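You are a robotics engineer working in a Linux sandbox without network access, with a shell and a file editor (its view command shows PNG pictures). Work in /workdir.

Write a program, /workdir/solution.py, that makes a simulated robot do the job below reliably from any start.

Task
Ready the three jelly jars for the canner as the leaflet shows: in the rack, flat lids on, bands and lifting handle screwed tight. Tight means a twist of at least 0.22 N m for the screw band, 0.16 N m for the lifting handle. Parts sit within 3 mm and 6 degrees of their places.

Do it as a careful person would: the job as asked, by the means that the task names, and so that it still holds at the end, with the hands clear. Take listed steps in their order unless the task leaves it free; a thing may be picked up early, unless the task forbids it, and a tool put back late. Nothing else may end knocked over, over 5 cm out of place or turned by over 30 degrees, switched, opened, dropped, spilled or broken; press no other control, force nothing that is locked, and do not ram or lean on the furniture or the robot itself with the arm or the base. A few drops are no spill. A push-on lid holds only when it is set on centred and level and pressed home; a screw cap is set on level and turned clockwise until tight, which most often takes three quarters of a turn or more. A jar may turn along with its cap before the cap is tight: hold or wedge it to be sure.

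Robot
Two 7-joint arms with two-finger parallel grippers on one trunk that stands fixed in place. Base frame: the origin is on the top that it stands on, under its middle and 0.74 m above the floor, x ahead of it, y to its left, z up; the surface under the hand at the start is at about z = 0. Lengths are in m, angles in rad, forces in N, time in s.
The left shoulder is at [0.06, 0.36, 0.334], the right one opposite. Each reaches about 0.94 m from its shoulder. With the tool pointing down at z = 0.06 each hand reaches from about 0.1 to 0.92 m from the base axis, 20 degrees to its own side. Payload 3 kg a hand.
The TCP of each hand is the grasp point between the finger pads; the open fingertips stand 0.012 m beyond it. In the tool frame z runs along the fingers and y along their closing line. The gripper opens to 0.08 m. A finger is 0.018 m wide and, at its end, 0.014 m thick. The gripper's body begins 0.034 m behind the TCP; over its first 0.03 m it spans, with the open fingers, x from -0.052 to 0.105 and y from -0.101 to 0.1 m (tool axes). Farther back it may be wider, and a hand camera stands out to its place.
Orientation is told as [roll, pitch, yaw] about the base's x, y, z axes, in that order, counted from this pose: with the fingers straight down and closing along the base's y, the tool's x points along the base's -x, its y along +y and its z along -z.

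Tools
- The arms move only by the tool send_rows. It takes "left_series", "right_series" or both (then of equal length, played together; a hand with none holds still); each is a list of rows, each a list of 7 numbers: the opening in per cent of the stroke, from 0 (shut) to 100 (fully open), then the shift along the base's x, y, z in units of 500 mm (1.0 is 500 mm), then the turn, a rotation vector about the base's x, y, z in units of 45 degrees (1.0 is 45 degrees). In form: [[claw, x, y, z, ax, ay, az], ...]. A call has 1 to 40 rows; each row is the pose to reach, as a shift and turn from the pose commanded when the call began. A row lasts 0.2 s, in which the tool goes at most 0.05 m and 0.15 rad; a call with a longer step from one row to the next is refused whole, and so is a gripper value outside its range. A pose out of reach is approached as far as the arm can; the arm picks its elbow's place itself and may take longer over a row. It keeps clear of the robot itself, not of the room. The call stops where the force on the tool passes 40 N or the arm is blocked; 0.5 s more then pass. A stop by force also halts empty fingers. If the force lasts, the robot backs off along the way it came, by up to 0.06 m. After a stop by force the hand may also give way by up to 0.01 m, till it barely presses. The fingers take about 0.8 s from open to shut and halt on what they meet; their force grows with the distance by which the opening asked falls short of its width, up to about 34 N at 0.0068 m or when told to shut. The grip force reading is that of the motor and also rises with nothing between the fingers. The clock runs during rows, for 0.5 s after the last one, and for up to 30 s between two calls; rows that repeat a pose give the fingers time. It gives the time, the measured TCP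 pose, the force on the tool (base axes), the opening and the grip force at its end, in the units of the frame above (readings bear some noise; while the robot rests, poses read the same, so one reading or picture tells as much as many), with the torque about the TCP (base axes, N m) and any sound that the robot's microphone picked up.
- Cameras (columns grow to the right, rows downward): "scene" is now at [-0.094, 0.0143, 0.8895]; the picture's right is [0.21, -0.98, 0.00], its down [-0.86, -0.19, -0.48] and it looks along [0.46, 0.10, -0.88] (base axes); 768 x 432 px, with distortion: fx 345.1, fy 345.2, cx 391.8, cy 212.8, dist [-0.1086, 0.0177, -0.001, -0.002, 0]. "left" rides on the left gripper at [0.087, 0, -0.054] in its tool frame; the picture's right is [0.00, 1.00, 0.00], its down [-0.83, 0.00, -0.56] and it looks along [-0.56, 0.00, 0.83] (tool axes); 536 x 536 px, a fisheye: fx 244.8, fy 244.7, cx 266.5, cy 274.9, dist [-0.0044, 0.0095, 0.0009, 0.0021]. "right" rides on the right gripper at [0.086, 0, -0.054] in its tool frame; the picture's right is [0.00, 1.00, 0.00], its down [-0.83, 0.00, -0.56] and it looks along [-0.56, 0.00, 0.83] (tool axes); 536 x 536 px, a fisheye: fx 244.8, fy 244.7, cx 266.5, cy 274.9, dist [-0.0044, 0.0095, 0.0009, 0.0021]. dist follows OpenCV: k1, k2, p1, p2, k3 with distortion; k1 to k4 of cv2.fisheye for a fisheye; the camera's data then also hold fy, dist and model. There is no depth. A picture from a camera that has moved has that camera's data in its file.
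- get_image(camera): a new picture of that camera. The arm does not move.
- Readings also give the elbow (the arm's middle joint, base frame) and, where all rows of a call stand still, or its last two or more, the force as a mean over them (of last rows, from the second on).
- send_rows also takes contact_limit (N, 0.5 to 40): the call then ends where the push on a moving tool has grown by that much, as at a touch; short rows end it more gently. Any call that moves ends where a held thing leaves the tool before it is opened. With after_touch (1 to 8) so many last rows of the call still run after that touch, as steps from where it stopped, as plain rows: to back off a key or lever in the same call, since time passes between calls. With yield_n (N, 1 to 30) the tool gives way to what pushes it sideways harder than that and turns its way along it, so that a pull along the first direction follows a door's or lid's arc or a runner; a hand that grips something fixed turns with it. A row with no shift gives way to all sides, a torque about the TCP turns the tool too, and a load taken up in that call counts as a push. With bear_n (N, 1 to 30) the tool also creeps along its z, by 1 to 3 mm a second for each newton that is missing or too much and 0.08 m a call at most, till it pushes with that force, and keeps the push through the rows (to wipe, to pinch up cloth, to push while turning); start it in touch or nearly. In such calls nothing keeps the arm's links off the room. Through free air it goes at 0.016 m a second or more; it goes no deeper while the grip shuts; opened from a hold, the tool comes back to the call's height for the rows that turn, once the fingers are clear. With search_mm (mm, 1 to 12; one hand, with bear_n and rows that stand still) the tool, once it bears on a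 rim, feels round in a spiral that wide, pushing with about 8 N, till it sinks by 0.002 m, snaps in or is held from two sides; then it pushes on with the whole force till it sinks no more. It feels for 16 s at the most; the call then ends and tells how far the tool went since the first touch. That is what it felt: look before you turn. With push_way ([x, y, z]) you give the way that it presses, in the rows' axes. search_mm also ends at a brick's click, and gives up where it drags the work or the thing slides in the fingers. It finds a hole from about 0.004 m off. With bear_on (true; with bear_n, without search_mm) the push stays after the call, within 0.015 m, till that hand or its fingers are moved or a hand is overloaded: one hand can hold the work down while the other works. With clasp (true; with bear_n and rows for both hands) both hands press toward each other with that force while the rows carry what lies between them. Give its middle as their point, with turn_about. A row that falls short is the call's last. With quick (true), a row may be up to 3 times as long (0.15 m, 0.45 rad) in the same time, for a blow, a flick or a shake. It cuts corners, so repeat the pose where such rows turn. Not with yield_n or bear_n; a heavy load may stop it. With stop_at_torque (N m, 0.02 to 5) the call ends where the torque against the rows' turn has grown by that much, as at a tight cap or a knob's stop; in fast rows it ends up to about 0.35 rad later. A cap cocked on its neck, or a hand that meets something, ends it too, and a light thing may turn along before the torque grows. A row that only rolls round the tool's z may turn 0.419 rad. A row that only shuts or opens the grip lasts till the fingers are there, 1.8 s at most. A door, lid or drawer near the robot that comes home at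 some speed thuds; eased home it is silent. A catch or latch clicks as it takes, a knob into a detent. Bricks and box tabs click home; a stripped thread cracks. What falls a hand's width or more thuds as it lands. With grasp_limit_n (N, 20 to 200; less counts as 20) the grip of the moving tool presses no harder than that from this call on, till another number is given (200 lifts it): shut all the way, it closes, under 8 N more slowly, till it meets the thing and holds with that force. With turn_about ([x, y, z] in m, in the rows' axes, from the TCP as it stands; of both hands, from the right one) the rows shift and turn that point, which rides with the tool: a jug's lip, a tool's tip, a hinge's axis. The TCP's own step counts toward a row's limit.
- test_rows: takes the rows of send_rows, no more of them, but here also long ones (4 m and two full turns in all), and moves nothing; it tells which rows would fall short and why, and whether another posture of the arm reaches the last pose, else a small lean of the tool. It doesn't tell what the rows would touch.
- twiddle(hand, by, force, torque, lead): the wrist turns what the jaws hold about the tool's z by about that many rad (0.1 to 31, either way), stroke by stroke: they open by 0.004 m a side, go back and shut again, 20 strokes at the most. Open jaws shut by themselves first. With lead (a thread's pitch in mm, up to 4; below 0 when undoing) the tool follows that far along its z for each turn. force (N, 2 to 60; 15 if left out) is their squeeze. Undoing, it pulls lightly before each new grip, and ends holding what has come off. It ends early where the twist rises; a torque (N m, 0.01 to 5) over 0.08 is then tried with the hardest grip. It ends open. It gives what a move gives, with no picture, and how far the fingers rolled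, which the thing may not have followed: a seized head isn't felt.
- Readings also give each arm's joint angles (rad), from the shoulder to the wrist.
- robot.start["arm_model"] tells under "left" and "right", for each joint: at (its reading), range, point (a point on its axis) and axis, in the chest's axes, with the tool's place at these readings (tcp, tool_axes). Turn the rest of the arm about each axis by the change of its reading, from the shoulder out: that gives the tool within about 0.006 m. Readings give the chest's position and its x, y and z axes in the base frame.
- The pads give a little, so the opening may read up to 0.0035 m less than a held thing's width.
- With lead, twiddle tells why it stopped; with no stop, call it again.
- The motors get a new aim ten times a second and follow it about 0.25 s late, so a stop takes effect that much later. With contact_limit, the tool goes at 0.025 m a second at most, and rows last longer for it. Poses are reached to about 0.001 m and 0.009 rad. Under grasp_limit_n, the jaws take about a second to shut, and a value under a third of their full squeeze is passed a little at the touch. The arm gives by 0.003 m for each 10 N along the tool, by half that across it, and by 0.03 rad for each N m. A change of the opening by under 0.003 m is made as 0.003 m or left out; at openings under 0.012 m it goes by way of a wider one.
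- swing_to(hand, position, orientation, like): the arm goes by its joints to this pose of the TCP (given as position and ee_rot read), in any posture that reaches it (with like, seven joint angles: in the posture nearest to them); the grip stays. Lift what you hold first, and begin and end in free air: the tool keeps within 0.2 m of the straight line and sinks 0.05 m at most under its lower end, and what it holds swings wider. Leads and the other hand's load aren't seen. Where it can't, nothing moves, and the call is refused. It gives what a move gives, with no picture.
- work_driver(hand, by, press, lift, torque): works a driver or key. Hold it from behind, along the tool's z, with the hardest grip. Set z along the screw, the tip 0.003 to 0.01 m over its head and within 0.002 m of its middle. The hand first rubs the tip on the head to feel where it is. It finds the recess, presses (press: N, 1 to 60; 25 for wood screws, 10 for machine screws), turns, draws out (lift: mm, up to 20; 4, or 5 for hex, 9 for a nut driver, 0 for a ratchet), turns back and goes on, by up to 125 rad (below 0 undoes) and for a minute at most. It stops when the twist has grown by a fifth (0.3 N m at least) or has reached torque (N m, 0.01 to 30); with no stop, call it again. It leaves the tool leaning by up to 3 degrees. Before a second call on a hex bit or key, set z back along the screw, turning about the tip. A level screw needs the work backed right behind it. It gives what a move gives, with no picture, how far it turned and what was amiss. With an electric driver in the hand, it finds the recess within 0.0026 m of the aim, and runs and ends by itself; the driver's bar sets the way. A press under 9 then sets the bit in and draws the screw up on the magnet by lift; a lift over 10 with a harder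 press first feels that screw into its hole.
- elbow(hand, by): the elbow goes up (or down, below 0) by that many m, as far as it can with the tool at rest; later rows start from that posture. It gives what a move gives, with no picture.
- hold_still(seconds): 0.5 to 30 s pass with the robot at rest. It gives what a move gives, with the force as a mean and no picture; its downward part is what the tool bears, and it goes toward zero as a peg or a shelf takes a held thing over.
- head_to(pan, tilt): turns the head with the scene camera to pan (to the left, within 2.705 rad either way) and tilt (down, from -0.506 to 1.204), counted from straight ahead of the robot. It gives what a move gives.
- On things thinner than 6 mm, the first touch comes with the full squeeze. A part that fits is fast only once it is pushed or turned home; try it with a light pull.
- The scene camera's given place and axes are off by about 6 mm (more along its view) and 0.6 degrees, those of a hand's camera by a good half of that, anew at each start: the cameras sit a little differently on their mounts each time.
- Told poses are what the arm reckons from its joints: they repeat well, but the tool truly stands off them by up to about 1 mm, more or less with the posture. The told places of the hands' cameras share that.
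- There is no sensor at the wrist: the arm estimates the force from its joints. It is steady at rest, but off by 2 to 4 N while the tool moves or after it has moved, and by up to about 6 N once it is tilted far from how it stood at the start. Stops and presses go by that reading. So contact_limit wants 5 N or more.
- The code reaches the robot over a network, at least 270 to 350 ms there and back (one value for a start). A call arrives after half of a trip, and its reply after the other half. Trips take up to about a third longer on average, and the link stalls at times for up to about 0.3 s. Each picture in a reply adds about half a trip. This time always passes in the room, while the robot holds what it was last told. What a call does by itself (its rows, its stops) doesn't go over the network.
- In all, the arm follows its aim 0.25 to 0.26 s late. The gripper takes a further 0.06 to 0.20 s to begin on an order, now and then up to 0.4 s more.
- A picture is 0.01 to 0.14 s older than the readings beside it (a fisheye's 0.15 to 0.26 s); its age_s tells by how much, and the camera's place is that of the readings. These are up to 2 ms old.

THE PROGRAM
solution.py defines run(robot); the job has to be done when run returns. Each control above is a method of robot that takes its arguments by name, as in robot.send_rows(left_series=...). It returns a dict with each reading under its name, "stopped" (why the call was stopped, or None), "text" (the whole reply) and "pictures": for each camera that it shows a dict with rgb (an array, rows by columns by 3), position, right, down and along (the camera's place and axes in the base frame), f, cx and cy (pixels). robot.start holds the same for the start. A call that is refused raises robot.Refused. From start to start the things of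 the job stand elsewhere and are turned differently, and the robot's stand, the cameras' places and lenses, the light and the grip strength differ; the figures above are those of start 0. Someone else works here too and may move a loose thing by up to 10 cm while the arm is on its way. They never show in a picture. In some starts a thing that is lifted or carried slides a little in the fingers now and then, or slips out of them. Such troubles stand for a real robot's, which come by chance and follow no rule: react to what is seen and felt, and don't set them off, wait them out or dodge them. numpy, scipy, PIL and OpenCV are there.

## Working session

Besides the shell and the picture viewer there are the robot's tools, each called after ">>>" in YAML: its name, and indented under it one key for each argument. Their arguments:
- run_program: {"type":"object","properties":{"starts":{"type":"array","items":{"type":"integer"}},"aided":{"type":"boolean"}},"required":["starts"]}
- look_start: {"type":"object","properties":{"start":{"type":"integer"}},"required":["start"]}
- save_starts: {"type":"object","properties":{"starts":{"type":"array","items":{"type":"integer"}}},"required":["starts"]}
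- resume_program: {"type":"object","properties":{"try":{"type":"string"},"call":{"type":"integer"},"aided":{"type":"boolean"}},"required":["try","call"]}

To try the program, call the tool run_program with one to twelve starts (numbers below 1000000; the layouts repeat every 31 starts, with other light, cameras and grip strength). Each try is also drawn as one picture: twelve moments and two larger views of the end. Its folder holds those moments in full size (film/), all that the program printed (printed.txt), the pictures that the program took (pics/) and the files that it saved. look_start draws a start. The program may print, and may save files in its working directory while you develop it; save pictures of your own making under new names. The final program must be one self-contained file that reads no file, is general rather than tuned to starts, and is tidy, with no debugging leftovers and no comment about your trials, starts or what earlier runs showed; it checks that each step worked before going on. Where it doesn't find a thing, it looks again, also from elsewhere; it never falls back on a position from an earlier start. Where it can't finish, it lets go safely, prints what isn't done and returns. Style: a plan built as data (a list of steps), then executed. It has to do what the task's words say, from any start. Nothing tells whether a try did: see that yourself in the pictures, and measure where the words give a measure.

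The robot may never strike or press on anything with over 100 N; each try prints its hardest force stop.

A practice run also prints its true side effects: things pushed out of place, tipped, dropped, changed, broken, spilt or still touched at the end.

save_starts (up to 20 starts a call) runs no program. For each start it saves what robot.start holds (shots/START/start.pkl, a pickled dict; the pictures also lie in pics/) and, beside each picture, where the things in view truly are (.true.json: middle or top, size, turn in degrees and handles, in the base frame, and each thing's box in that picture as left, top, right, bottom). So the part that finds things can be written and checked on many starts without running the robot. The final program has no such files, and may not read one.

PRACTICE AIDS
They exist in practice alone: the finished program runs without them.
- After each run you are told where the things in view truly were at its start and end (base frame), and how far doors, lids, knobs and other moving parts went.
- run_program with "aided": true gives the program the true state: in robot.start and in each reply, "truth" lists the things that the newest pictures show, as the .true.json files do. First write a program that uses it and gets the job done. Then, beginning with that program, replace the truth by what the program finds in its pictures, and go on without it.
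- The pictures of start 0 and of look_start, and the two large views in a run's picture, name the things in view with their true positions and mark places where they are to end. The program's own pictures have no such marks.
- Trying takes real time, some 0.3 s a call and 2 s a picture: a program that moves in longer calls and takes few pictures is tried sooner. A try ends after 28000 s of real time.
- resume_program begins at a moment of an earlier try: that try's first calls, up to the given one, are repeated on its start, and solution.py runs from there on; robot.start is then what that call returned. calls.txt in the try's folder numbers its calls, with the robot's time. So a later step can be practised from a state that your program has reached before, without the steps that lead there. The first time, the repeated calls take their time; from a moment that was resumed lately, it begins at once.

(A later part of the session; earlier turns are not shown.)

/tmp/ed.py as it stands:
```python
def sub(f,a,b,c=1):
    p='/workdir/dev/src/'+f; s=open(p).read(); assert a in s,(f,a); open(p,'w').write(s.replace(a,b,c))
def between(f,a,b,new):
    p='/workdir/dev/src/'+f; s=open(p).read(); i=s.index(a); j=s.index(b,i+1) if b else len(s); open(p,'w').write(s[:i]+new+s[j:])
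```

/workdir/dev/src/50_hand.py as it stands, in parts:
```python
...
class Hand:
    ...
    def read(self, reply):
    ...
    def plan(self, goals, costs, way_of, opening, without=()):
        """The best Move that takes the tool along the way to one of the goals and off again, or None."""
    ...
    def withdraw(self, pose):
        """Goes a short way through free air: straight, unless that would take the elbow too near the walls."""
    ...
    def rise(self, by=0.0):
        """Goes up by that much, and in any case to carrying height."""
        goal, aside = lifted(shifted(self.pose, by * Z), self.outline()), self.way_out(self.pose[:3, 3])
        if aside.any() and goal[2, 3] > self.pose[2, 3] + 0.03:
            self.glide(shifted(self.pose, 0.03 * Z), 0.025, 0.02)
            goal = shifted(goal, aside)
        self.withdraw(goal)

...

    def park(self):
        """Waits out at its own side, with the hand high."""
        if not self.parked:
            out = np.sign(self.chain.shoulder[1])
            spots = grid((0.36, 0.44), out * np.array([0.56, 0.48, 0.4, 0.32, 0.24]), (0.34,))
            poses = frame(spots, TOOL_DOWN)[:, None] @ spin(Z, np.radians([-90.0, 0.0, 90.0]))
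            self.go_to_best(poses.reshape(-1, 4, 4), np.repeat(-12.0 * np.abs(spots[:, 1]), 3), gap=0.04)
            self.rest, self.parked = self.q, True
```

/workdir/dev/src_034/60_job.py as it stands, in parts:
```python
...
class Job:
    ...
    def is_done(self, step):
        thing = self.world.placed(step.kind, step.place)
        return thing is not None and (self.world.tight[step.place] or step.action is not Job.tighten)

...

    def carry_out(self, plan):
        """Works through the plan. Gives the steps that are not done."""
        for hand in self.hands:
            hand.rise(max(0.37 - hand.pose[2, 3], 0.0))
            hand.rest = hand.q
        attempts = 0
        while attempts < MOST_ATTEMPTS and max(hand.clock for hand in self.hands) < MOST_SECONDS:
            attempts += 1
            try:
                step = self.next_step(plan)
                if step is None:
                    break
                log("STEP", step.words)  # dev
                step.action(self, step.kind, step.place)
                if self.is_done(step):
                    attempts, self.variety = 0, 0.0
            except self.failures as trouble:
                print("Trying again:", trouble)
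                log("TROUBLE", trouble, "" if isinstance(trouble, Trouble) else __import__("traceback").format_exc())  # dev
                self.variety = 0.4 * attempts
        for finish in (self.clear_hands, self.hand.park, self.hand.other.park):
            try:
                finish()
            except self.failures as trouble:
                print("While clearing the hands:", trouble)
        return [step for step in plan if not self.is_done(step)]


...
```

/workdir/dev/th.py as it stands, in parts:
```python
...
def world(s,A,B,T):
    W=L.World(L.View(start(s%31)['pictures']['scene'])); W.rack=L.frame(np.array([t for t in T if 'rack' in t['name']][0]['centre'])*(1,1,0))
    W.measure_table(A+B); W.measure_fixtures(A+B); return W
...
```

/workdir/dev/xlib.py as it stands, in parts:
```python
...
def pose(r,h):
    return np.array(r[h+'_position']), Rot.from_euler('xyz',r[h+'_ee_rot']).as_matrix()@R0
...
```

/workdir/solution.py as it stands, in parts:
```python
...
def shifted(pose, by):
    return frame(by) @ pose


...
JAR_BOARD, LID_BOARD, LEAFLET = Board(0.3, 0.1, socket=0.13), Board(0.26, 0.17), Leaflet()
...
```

View /workdir/runs/034_start128/pics/000_scene.png

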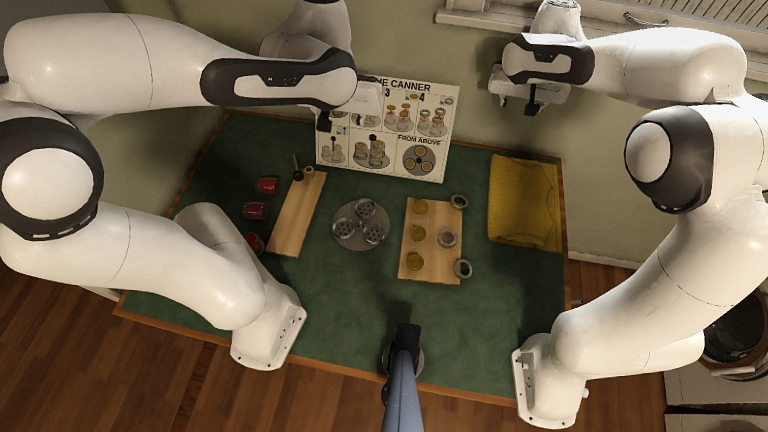

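View /workdir/runs/034_start128/film/11_4s.png

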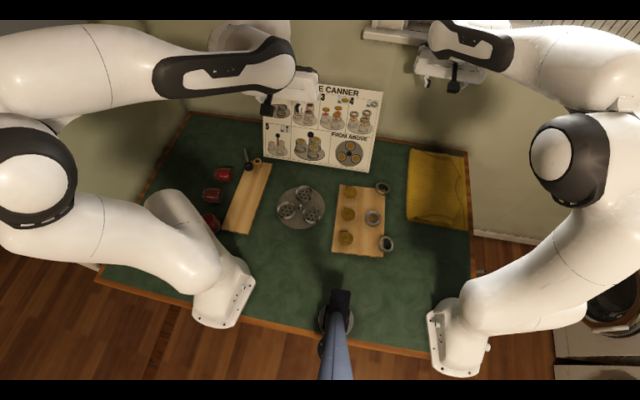

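```bash
cd /workdir; cat > /tmp/e35.py <<'EOF'
exec(open('/tmp/ed.py').read())
sub('50_hand.py','''    def park(self):''','''    def come_away(self):
        """Leaves the starting pose: up above the leaflet's ridge, then back from the wall and the window sill."""
        self.rise(max(LEAFLET.height + 0.025 - self.pose[2, 3], 0.0))
        back, up = min(self.world.far - 0.15 - self.pose[0, 3], 0.0), max(0.37 - self.pose[2, 3], 0.0)
        self.withdraw(shifted(self.pose, (back, 0.0, up)))
        self.rest = self.q

    def park(self):''')
sub('60_job.py','''    def carry_out(self, plan):
        """Works through the plan. Gives the steps that are not done."""
        for hand in self.hands:
            hand.rise(max(0.37 - hand.pose[2, 3], 0.0))
            hand.rest = hand.q
''','''    def try_each(self, *actions):
        for action in actions:
            try:
                action()
            except self.failures as trouble:
                print("Going on all the same:", trouble)

    def carry_out(self, plan):
        """Works through the plan. Gives the steps that are not done."""
        self.try_each(*(hand.come_away for hand in self.hands))
''')
between('60_job.py','        for finish in (self.clear_hands','        return [step for step in plan if not self.is_done(step)]','''        self.try_each(self.clear_hands, self.hand.park, self.hand.other.park)
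''')
EOF
python3 /tmp/e35.py; python3 dev/build.py solution.py; timeout 200 dev/dry.sh 13 25; cat runs/034_start124/printed.txt
```

```text
      1 SIGHT 25 left (31.5 0.0 37.5 p-40.0 r0.0) wrist az 30 [(-134, 40, 26, 0), (-74, 25, 32, 0), (-164, 40, 26, 0)]
      1 25 calls 224 clock 478 cpu 22.9 [9]
      1 SIGHT 13 left (48.3 0.0 16.5 p-80.0 r0.0) wrist az 60 [(-60, 25, 26, 0), (-135, 55, 26, 0), (179, 55, 31, 0)]
      1 13 calls 268 clock 571 cpu 35.1 [10]
Trying again: there is no room to grasp a jar
The jars are ready for the canner.
```

>>> run_program:
  starts: [124,126,128]
  aided: true

```text
start 124: the program ran to its end; ended at 970 s after 487 calls; force stops 8, the hardest at 40 N; side effects: none; picture: runs/036_start124/film.png
truly, at the start (base frame, m): canning rack middle [0.352, 0.09, 0.013], turned -90.0 degrees; currant jelly jar middle [0.192, 0.352, 0.031], turned -110.0 degrees; flat lid middle [0.26, -0.117, 0.029], turned -89.0 degrees; currant jelly jar middle [0.323, 0.295, 0.043], turned -170.0 degrees; flat lid middle [0.348, -0.116, 0.029], turned -89.0 degrees; currant jelly jar middle [0.419, 0.275, 0.043], turned -93.0 degrees; flat lid middle [0.436, -0.114, 0.029], turned -89.0 degrees; lifting handle middle [0.497, 0.271, 0.072], turned -93.0 degrees; screw band middle [0.224, -0.202, 0.02], turned -104.0 degrees; screw band middle [0.321, -0.21, 0.02], turned 9.0 degrees; screw band middle [0.473, -0.187, 0.02], turned 169.0 degrees; canning leaflet middle [0.638, 0.119, 0.133], turned -91.0 degrees; yellow t-shirt middle [0.537, -0.385, 0.006], its own corners (two of the hem, then the upper outer ends) [[0.371, -0.509, 0.002], [0.703, -0.509, 0.002], [0.605, -0.406, 0.005], [0.468, -0.401, 0.005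]], the middle of its top edge [0.537, -0.485, 0.006], 51% lying open; lid board middle [0.349, -0.159, 0.014], turned -89.0 degrees; jar board middle [0.367, 0.278, 0.02], turned -93.0 degrees
truly, at the end (base frame, m): canning rack middle [0.361, 0.082, 0.013], turned -97.0 degrees; currant jelly jar middle [0.33, 0.041, 0.034], turned 79.0 degrees; flat lid middle [0.33, 0.041, 0.065], turned -139.0 degrees; currant jelly jar middle [0.34, 0.13, 0.034], turned 140.0 degrees; flat lid middle [0.412, 0.076, 0.065], turned -103.0 degrees; currant jelly jar middle [0.412, 0.077, 0.034], turned 131.0 degrees; flat lid middle [0.339, 0.13, 0.065], turned -109.0 degrees; lifting handle middle [0.361, 0.082, 0.072], turned 110.0 degrees; screw band middle [0.33, 0.041, 0.062], turned -13.0 degrees; screw band middle [0.412, 0.077, 0.062], turned -166.0 degrees; screw band middle [0.34, 0.13, 0.062], turned 79.0 degrees; jar board middle [0.367, 0.278, 0.02], turned -93.0 degrees; yellow t-shirt middle [0.537, -0.385, 0.006], its own corners (two of the hem, then the upper outer ends) [[0.371, -0.509, 0.002], [0.703, -0.509, 0.002], [0.605, -0.406, 0.005], [0.468, -0.401, 0.005]], the middle of its top edge [0.537, -0.485, 0.006], 51% lying open
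Trying again: the lid is not where it was seen
Trying again: the handle does not sit in its place
Trying again: the handle does not sit in its place
The jars are ready for the canner.

start 126: the program ran to its end; ended at 914 s after 453 calls; force stops 0; side effects: none; picture: runs/036_start126/film.png
truly, at the start (base frame, m): canning rack middle [0.352, 0.19, 0.013], turned -90.0 degrees; currant jelly jar middle [0.231, 0.475, 0.031], turned 44.0 degrees; flat lid middle [0.268, 0.008, 0.029], turned -97.0 degrees; currant jelly jar middle [0.426, 0.286, 0.027], turned -171.0 degrees; flat lid middle [0.355, -0.002, 0.029], turned -97.0 degrees; currant jelly jar middle [0.415, 0.436, 0.043], turned 30.0 degrees; flat lid middle [0.442, -0.013, 0.029], turned -97.0 degrees; lifting handle middle [0.317, 0.417, 0.024], turned -115.0 degrees; screw band middle [0.257, -0.122, 0.019], turned 130.0 degrees; screw band middle [0.345, -0.088, 0.02], turned -97.0 degrees; screw band middle [0.432, -0.098, 0.02], turned -97.0 degrees; canning leaflet middle [0.629, 0.187, 0.133], turned -91.0 degrees; yellow t-shirt middle [0.537, -0.285, 0.006], its own corners (two of the hem, then the upper outer ends) [[0.371, -0.409, 0.002], [0.703, -0.409, 0.002], [0.605, -0.306, 0.005], [0.468, -0.301, 0.005]], the middle of its top edge [0.537, -0.385, 0.006], 51% lying open; lid board middle [0.35, -0.045, 0.014], turned -97.0 degrees; jar board middle [0.361, 0.395, 0.02], turned -85.0 degrees
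truly, at the end (base frame, m): canning rack middle [0.363, 0.202, 0.013], turned -91.0 degrees; currant jelly jar middle [0.336, 0.248, 0.034], turned 119.0 degrees; flat lid middle [0.336, 0.248, 0.065], turned -143.0 degrees; currant jelly jar middle [0.336, 0.158, 0.034], turned 52.0 degrees; flat lid middle [0.414, 0.202, 0.065], turned -132.0 degrees; currant jelly jar middle [0.414, 0.202, 0.034], turned -35.0 degrees; flat lid middle [0.336, 0.158, 0.065], turned -116.0 degrees; lifting handle middle [0.363, 0.202, 0.072], turned -59.0 degrees; screw band middle [0.336, 0.158, 0.062], turned -119.0 degrees; screw band middle [0.414, 0.202, 0.062], turned 158.0 degrees; screw band middle [0.336, 0.248, 0.062], turned 162.0 degrees; jar board middle [0.361, 0.395, 0.02], turned -85.0 degrees; yellow t-shirt middle [0.537, -0.285, 0.006], its own corners (two of the hem, then the upper outer ends) [[0.371, -0.409, 0.002], [0.703, -0.409, 0.002], [0.605, -0.306, 0.005], [0.468, -0.301, 0.005]], the middle of its top edge [0.537, -0.385, 0.006], 51% lying open
The jars are ready for the canner.

start 128: the program ran to its end; ended at 528 s after 221 calls; force stops 0; side effects: none; picture: runs/036_start128/film.png
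truly, at the start (base frame, m): canning rack middle [0.352, 0.19, 0.013], turned -90.0 degrees; currant jelly jar middle [0.217, 0.473, 0.031], turned -115.0 degrees; flat lid middle [0.253, 0.013, 0.029], turned -86.0 degrees; currant jelly jar middle [0.325, 0.509, 0.027], turned 14.0 degrees; flat lid middle [0.341, 0.019, 0.029], turned -86.0 degrees; currant jelly jar middle [0.417, 0.502, 0.026], turned -170.0 degrees; flat lid middle [0.429, 0.025, 0.029], turned -86.0 degrees; lifting handle middle [0.51, 0.444, 0.019], turned -60.0 degrees; screw band middle [0.262, -0.119, 0.018], turned -180.0 degrees; screw band middle [0.347, -0.067, 0.02], turned -86.0 degrees; screw band middle [0.476, -0.089, 0.016], turned 75.0 degrees; yellow t-shirt middle [0.537, -0.285, 0.006], its own corners (two of the hem, then the upper outer ends) [[0.371, -0.409, 0.002], [0.703, -0.409, 0.002], [0.605, -0.306, 0.005], [0.468, -0.301, 0.005]], the middle of its top edge [0.537, -0.385, 0.006], 51% lying open; canning leaflet middle [0.641, 0.18, 0.133], turned -90.0 degrees; jar board middle [0.362, 0.39, 0.02], turned -90.0 degrees; lid board middle [0.344, -0.024, 0.014], turned -86.0 degrees
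truly, at the end (base frame, m): canning rack middle [0.352, 0.19, 0.013], turned -90.0 degrees; currant jelly jar middle [0.168, 0.422, 0.026], turned 32.0 degrees; flat lid middle [0.253, 0.013, 0.029], turned -86.0 degrees; currant jelly jar middle [0.404, 0.19, 0.034], turned 132.0 degrees; flat lid middle [0.341, 0.019, 0.029], turned -86.0 degrees; currant jelly jar middle [0.326, 0.236, 0.034], turned 3.0 degrees; flat lid middle [0.429, 0.025, 0.029], turned -86.0 degrees; lifting handle middle [0.51, 0.444, 0.019], turned -60.0 degrees; screw band middle [0.262, -0.119, 0.018], turned -180.0 degrees; screw band middle [0.347, -0.067, 0.02], turned -86.0 degrees; screw band middle [0.476, -0.089, 0.016], turned 75.0 degrees; jar board middle [0.362, 0.39, 0.02], turned -90.0 degrees; yellow t-shirt middle [0.537, -0.285, 0.006], its own corners (two of the hem, then the upper outer ends) [[0.371, -0.409, 0.002], [0.703, -0.409, 0.002], [0.605, -0.306, 0.005], [0.468, -0.301, 0.005]], the middle of its top edge [0.537, -0.385, 0.006], 51% lying open
Trying again: the jar is not where it was seen
Trying again: the jar is no longer between the fingers
Trying again: the jar is no longer between the fingers
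Trying again: there is no room to grasp a jar
Trying again: there is no room to grasp a jar
Trying again: there is no room to grasp a jar
Trying again: there is no room to grasp a jar
Trying again: there is no room to grasp a jar
Trying again: there is no room to grasp a jar
Trying again: there is no room to grasp a jar
Not done: jar 3 into the rack; flat lid onto jar 1; flat lid onto jar 2; flat lid onto jar 3; screw band onto jar 1; screw band of jar 1 tight; screw band onto jar 2; screw band of jar 2 tight; screw band onto jar 3; screw band of jar 3 tight; lifting handle onto the stud; lifting handle tight
```

```bash
cd /workdir; f=runs/036_start124/log.txt; grep -n -E "passed its limit|TROUBLE|STEP" $f | cut -c1-330
```

```text
126:STEP jar 1 into the rack
178:STEP jar 2 into the rack
223:STEP jar 3 into the rack
281:STEP jar 3 into the rack
323:STEP flat lid onto jar 1
371:STEP flat lid onto jar 2
418:STEP flat lid onto jar 3
440:TROUBLE the lid is not where it was seen 
504:STEP flat lid onto jar 3
552:STEP screw band onto jar 1
598:STEP screw band of jar 1 tight
629:  #228 l 460.1 [0.4065, 0.0885, 0.0677] [0.0, 0.0, -1.356] F [-0.4, -0.1, 0.5] Tz -0.11 w 0.0542 43.1 q [0.42, 0.27, 0.21, 2.58, -0.19, 0.3, -0.55] ['stops so far: 1, the hardest at 40 N', 'stopped in row 6 (left hand): the force on the tool passed its limit at 40 N (the readings are from after the stop); the commanded pose 
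631:  #229 l 462.0 [0.4066, 0.088, 0.0677] [0.0, 0.0, -1.354] F [-0.2, 0.5, 4.4] Tz -0.15 w 0.0542 43.8 q [0.41, 0.27, 0.22, 2.58, -0.19, 0.3, -0.55] ['stops so far: 2, the hardest at 40 N', 'stopped in row 5 (left hand): the force on the tool passed its limit at 40 N (the readings are from after the stop); the commanded pose is
633:  #231 l 465.3 [0.407, 0.0876, 0.0677] [0.002, -0.002, -1.354] F [-0.5, 1.0, 0.8] Tz -0.04 w 0.0542 42.9 q [0.41, 0.27, 0.22, 2.58, -0.19, 0.3, -0.55] ['stops so far: 3, the hardest at 40 N', 'stopped in row 3 (left hand): the force on the tool passed its limit at 40 N (the readings are from after the stop); the commanded po
634:  #232 l 467.2 [0.4071, 0.0875, 0.0677] [0.0, 0.0, -1.354] F [0.4, 1.7, -1.2] Tz -0.08 w 0.0542 43.7 q [0.41, 0.27, 0.22, 2.58, -0.2, 0.3, -0.55] ['stops so far: 4, the hardest at 40 N', 'stopped in row 5 (left hand): the force on the tool passed its limit at 40 N (the readings are from after the stop); the commanded pose is
635:  #233 l 468.9 [0.4074, 0.0874, 0.0674] [0.0, 0.0, -1.354] F [-0.5, -0.3, 2.8] Tz -0.01 w 0.0542 43.6 q [0.41, 0.27, 0.22, 2.58, -0.2, 0.3, -0.55] ['stops so far: 5, the hardest at 40 N', 'stopped in row 5 (left hand): the force on the tool passed its limit at 40 N (the readings are from after the stop); the commanded pose i
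637:  #235 l 471.7 [0.4076, 0.0872, 0.0673] [0.002, -0.002, -1.356] F [-0.7, -0.1, 1.0] Tz -0.12 w 0.0542 43.0 q [0.41, 0.27, 0.22, 2.58, -0.2, 0.3, -0.54] ['stops so far: 6, the hardest at 40 N', 'stopped in row 1 (left hand): the force on the tool passed its limit at 40 N (the readings are from after the stop); the commanded p
666:STEP screw band onto jar 2
713:STEP screw band of jar 2 tight
767:STEP screw band onto jar 3
817:STEP screw band of jar 3 tight
845:  #346 l 683.9 [0.33, 0.0449, 0.068] [0.002, -0.002, -1.405] F [1.9, -1.0, -0.1] Tz -0.01 w 0.0542 43.5 q [0.67, 0.22, 0.16, 2.66, -0.14, 0.26, -0.44] ['stops so far: 7, the hardest at 40 N', 'stopped in row 5 (left hand): the force on the tool passed its limit at 40 N (the readings are from after the stop); the commanded po
847:  #348 l 687.0 [0.3296, 0.0451, 0.0682] [0.004, -0.003, -1.387] F [-1.7, 0.3, -0.2] Tz -0.06 w 0.0542 43.7 q [0.67, 0.22, 0.16, 2.67, -0.14, 0.26, -0.42] ['stops so far: 8, the hardest at 40 N', 'stopped in row 1 (left hand): the force on the tool passed its limit at 40 N (the readings are from after the stop); the commanded
886:STEP lifting handle onto the stud
958:TROUBLE the handle does not sit in its place 
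1001:STEP lifting handle tight
1016:TROUBLE the handle does not sit in its place 
1061:STEP lifting handle tight
```

```bash
cd /workdir; f=runs/036_start128/log.txt; grep -n -E "TROUBLE|STEP|PLAN|option|ERR jar|grip " $f | cut -c1-200 | head -120
```

```text
66:       ERR jar [-0.5 -0.1  0. ] tilt 0.0 true 0 [0.217, 0.473, 0.031] -115.0
68:       ERR jar [0.6 0.4 2. ] tilt 90.1 true 92 [0.417, 0.502, 0.026] -170.0
70:       ERR jar [-0.   0.4  1.4] tilt 85.0 true 88 [0.325, 0.509, 0.027] 14.0
123:STEP jar 1 into the rack
124:PLAN jar [0.2165 0.4729 0.031 ] tilt 0 0
125:PLAN jar [0.325  0.5094 0.0284] tilt 85 0
126:PLAN jar [0.4176 0.5024 0.028 ] tilt 90 0
127:PLAN jar [0.2165 0.4729 0.031 ] tilt 0 None
128:     option left (-7.7 -0.0 9.2 p40.0 r0.0) open 0.074 cost 4.1 + 2.0
129:     option left (-7.7 -0.0 9.2 p40.0 r0.0) open 0.065 cost 5.6 + 2.0
130:     option left (-8.9 -0.0 8.0 p48.0 r0.0) open 0.074 cost 6.7 + 2.2
131:     option left (-8.9 -0.0 8.0 p48.0 r0.0) open 0.065 cost 8.2 + 2.2
139:TROUBLE the jar is not where it was seen 
159:       ERR jar [-0.3 -0.3  0. ] tilt 0.0 true 0 [0.217, 0.473, 0.031] -115.0
166:STEP jar 1 into the rack
167:PLAN jar [0.2167 0.4727 0.031 ] tilt 0 0
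168:PLAN jar [0.325  0.5094 0.0284] tilt 85 0
169:PLAN jar [0.4176 0.5024 0.028 ] tilt 90 0
170:PLAN jar [0.2167 0.4727 0.031 ] tilt 0 None
171:     option left (-7.7 -0.0 9.2 p40.0 r0.0) open 0.074 cost 4.5 + 2.3
172:     option left (-7.7 -0.0 9.2 p40.0 r0.0) open 0.065 cost 6.0 + 2.3
173:     option left (-8.9 -0.0 8.0 p48.0 r0.0) open 0.074 cost 6.9 + 2.4
174:     option left (-8.9 -0.0 8.0 p48.0 r0.0) open 0.065 cost 8.4 + 2.4
179:       ERR jar [-1.7  0.9  0. ] tilt 0.0 true 0 [0.217, 0.473, 0.031] -115.0
184:TROUBLE the jar is no longer between the fingers 
203:       ERR jar [-0.2  1.1  0.7] tilt 93.0 true 92 [0.168, 0.422, 0.026] 32.0
215:STEP jar 1 into the rack
216:PLAN jar [0.1678 0.4231 0.0267] tilt 93 0
217:PLAN jar [0.325  0.5094 0.0284] tilt 85 0
218:PLAN jar [0.4176 0.5024 0.028 ] tilt 90 0
219:PLAN jar [0.1678 0.4231 0.0267] tilt 93 None
220:PLAN jar [0.325  0.5094 0.0284] tilt 85 None
221:     option left (8.9 -0.0 8.0 p-48.0 r0.0) open 0.074 cost 4.2 + 3.5
222:     option left (8.9 -0.0 8.0 p-48.0 r0.0) open 0.065 cost 5.6 + 3.5
223:     option left (7.7 -0.0 9.2 p-40.0 r0.0) open 0.074 cost 7.1 + 3.5
224:     option left (7.7 -0.0 9.2 p-40.0 r0.0) open 0.065 cost 7.9 + 3.5
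225:     option left (10.8 -0.0 5.3 p-64.0 r0.0) open 0.074 cost 7.6 + 10.9
226:     option left (10.8 -0.0 5.3 p-64.0 r0.0) open 0.065 cost 9.1 + 10.9
233:       ERR jar [-0.9  0.2  1.6] tilt 84.7 true 88 [0.325, 0.509, 0.027] 14.0
238:TROUBLE the jar is no longer between the fingers 
258:       ERR jar [0.2 0.  1.1] tilt 89.5 true 88 [0.318, 0.522, 0.027] -3.0
277:STEP jar 1 into the rack
278:PLAN jar [0.3182 0.522  0.0281] tilt 90 0
279:PLAN jar [0.4176 0.5024 0.028 ] tilt 90 0
280:PLAN jar [0.1678 0.4231 0.0267] tilt 93 0
281:PLAN jar [0.3182 0.522  0.0281] tilt 90 None
282:     option left (11.4 -0.0 3.7 p-72.0 r0.0) open 0.074 cost 9.0 + 10.9
283:     option left (11.4 -0.0 3.7 p-72.0 r0.0) open 0.065 cost 10.4 + 10.9
284:     option left (-11.4 -0.0 3.7 p72.0 r0.0) open 0.074 cost 9.0 + 2.7
285:     option left (-11.4 -0.0 3.7 p72.0 r0.0) open 0.065 cost 10.5 + 2.7
286:     option left (9.9 -0.0 6.7 p-56.0 r0.0) open 0.074 cost 7.6 + 4.2
287:     option left (9.9 -0.0 6.7 p-56.0 r0.0) open 0.065 cost 9.0 + 4.2
295:       ERR jar [0.5 0.6 0.5] tilt 89.5 true 88 [0.318, 0.522, 0.027] -3.0
304:     grip jar (-12.1 0.0 3.8 p72.0 r0.0) slid (-0.0 0.7 0.0 p-0.5 r0.0) 0.49 -> 0.95
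305:       ERR jar by touch [ 0.9 -0.7 -1.5] tilt 0.4 true 1 [0.369, 0.681, 0.115] 162.0
334:       ERR jar [-0.4  0.4  0. ] tilt 0.0 true 0 [0.369, 0.68, 0.031] 162.0
344:STEP jar 1 into the rack
345:PLAN jar [0.3686 0.6804 0.031 ] tilt 0 0
346:     option left (-0.0 -0.0 12.0 p0.0 r0.0) open 0.074 cost 0.5 + 3.9
347:     option left (-0.0 -0.0 12.0 p0.0 r0.0) open 0.065 cost 2.0 + 3.9
348:     option left (-0.8 -0.0 12.0 p4.0 r0.0) open 0.074 cost 1.0 + 3.8
349:     option left (-0.8 -0.0 12.0 p4.0 r0.0) open 0.065 cost 2.5 + 3.8
350:     option left (0.8 -0.0 12.0 p-4.0 r0.0) open 0.074 cost 1.1 + 3.5
351:     option left (0.8 -0.0 12.0 p-4.0 r0.0) open 0.065 cost 2.6 + 3.5
357:       ERR jar [-0.7  0.4  0. ] tilt 0.0 true 0 [0.369, 0.68, 0.031] 162.0
366:     grip jar (0.3 0.0 11.7 p0.0 r0.0) slid (0.9 0.1 -1.4 p0.7 r-0.0) 0.39 -> 0.59
367:       ERR jar by touch [-0.2 -0.   0.1] tilt 0.3 true 0 [0.404, 0.19, 0.116] 132.0
376:       ERR jar over its place [ 0.5  0.3 -0. ] tilt 0.3 true 0 [0.403, 0.19, 0.064] 132.0
385:       ERR jar [0.4 0.2 0. ] tilt 0.0 true 0 [0.404, 0.19, 0.034] 132.0
386:STEP jar 2 into the rack
387:PLAN jar [0.4176 0.5024 0.028 ] tilt 90 1
388:PLAN jar [0.1678 0.4231 0.0267] tilt 93 1
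389:PLAN jar [0.4176 0.5024 0.028 ] tilt 90 None
390:     option left (8.9 -0.0 8.0 p-48.0 r0.0) open 0.074 cost 5.1 + 2.7
391:     option left (8.9 -0.0 8.0 p-48.0 r0.0) open 0.065 cost 6.6 + 2.7
392:     option left (9.9 -0.0 6.7 p-56.0 r0.0) open 0.074 cost 4.1 + 3.3
393:     option left (9.9 -0.0 6.7 p-56.0 r0.0) open 0.065 cost 5.6 + 3.3
394:     option left (10.8 -0.0 5.3 p-64.0 r0.0) open 0.074 cost 4.1 + 10.6
395:     option left (10.8 -0.0 5.3 p-64.0 r0.0) open 0.065 cost 5.6 + 10.6
396:     option left (-10.8 -0.0 5.3 p64.0 r0.0) open 0.074 cost 4.0 + 1.9
397:     option left (-10.8 -0.0 5.3 p64.0 r0.0) open 0.065 cost 5.5 + 1.9
404:       ERR jar [0.3 1.  0.7] tilt 92.7 true 92 [0.417, 0.502, 0.026] -170.0
413:     grip jar (-11.0 0.0 5.3 p64.0 r0.0) slid (0.2 0.4 0.3 p-3.0 r0.0) 0.60 -> 0.68
414:       ERR jar by touch [ 0.6 -0.2 -1.3] tilt 0.2 true 1 [0.369, 0.61, 0.115] -162.0
438:       ERR jar [-0.   0.5  0. ] tilt 0.0 true 0 [0.37, 0.61, 0.031] -162.0
459:STEP jar 2 into the rack
460:PLAN jar [0.37   0.6105 0.031 ] tilt 0 1
461:     option left (0.8 -0.0 12.0 p-4.0 r0.0) open 0.074 cost 0.9 + 13.2
462:     option left (0.8 -0.0 12.0 p-4.0 r0.0) open 0.065 cost 2.4 + 13.2
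463:     option left (-0.8 -0.0 12.0 p4.0 r0.0) open 0.074 cost 1.2 + 14.2
464:     option left (-0.8 -0.0 12.0 p4.0 r0.0) open 0.065 cost 2.7 + 14.2
470:       ERR jar [0.3 0.9 0. ] tilt 0.0 true 0 [0.37, 0.61, 0.031] -162.0
483:     grip jar (0.8 0.0 11.4 p-4.0 r0.0) slid (1.8 0.3 -1.1 p3.7 r0.0) 0.39 -> 0.50
484:       ERR jar by touch [ 1.2 -0.5 -0.1] tilt 0.1 true 0 [0.326, 0.236, 0.116] 3.0
496:       ERR jar over its place [-0.5 -0.3  0.2] tilt 0.2 true 0 [0.326, 0.236, 0.064] 3.0
505:       ERR jar [-0.2 -0.1  0. ] tilt 0.0 true 0 [0.326, 0.236, 0.034] 3.0
506:STEP jar 3 into the rack
507:PLAN jar [0.1678 0.4231 0.0267] tilt 93 2
508:PLAN jar [0.1678 0.4231 0.0267] tilt 93 None
509:TROUBLE there is no room to grasp a jar 
527:       ERR jar [-0.3  0.8 -0.3] tilt 91.7 true 92 [0.168, 0.422, 0.026] 32.0
536:STEP jar 3 into the rack
537:PLAN jar [0.1677 0.4228 0.0257] tilt 92 2
538:PLAN jar [0.1677 0.4228 0.0257] tilt 92 None
539:TROUBLE there is no room to grasp a jar 
556:       ERR jar [-0.5  1.2 -0.1] tilt 92.3 true 92 [0.168, 0.422, 0.026] 32.0
569:STEP jar 3 into the rack
570:PLAN jar [0.1675 0.4232 0.0259] tilt 92 2
571:PLAN jar [0.1675 0.4232 0.0259] tilt 92 None
572:TROUBLE there is no room to grasp a jar 
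589:       ERR jar [0.  1.1 0.5] tilt 92.3 true 92 [0.168, 0.422, 0.026] 32.0
603:STEP jar 3 into the rack
604:PLAN jar [0.168  0.4231 0.0265] tilt 92 2
605:PLAN jar [0.168  0.4231 0.0265] tilt 92 None
606:TROUBLE there is no room to grasp a jar 
623:       ERR jar [0.  0.9 0.4] tilt 91.5 true 92 [0.168, 0.422, 0.026] 32.0
631:STEP jar 3 into the rack
632:PLAN jar [0.168  0.4229 0.0264] tilt 92 2
633:PLAN jar [0.168  0.4229 0.0264] tilt 92 None
634:TROUBLE there is no room to grasp a jar 
```

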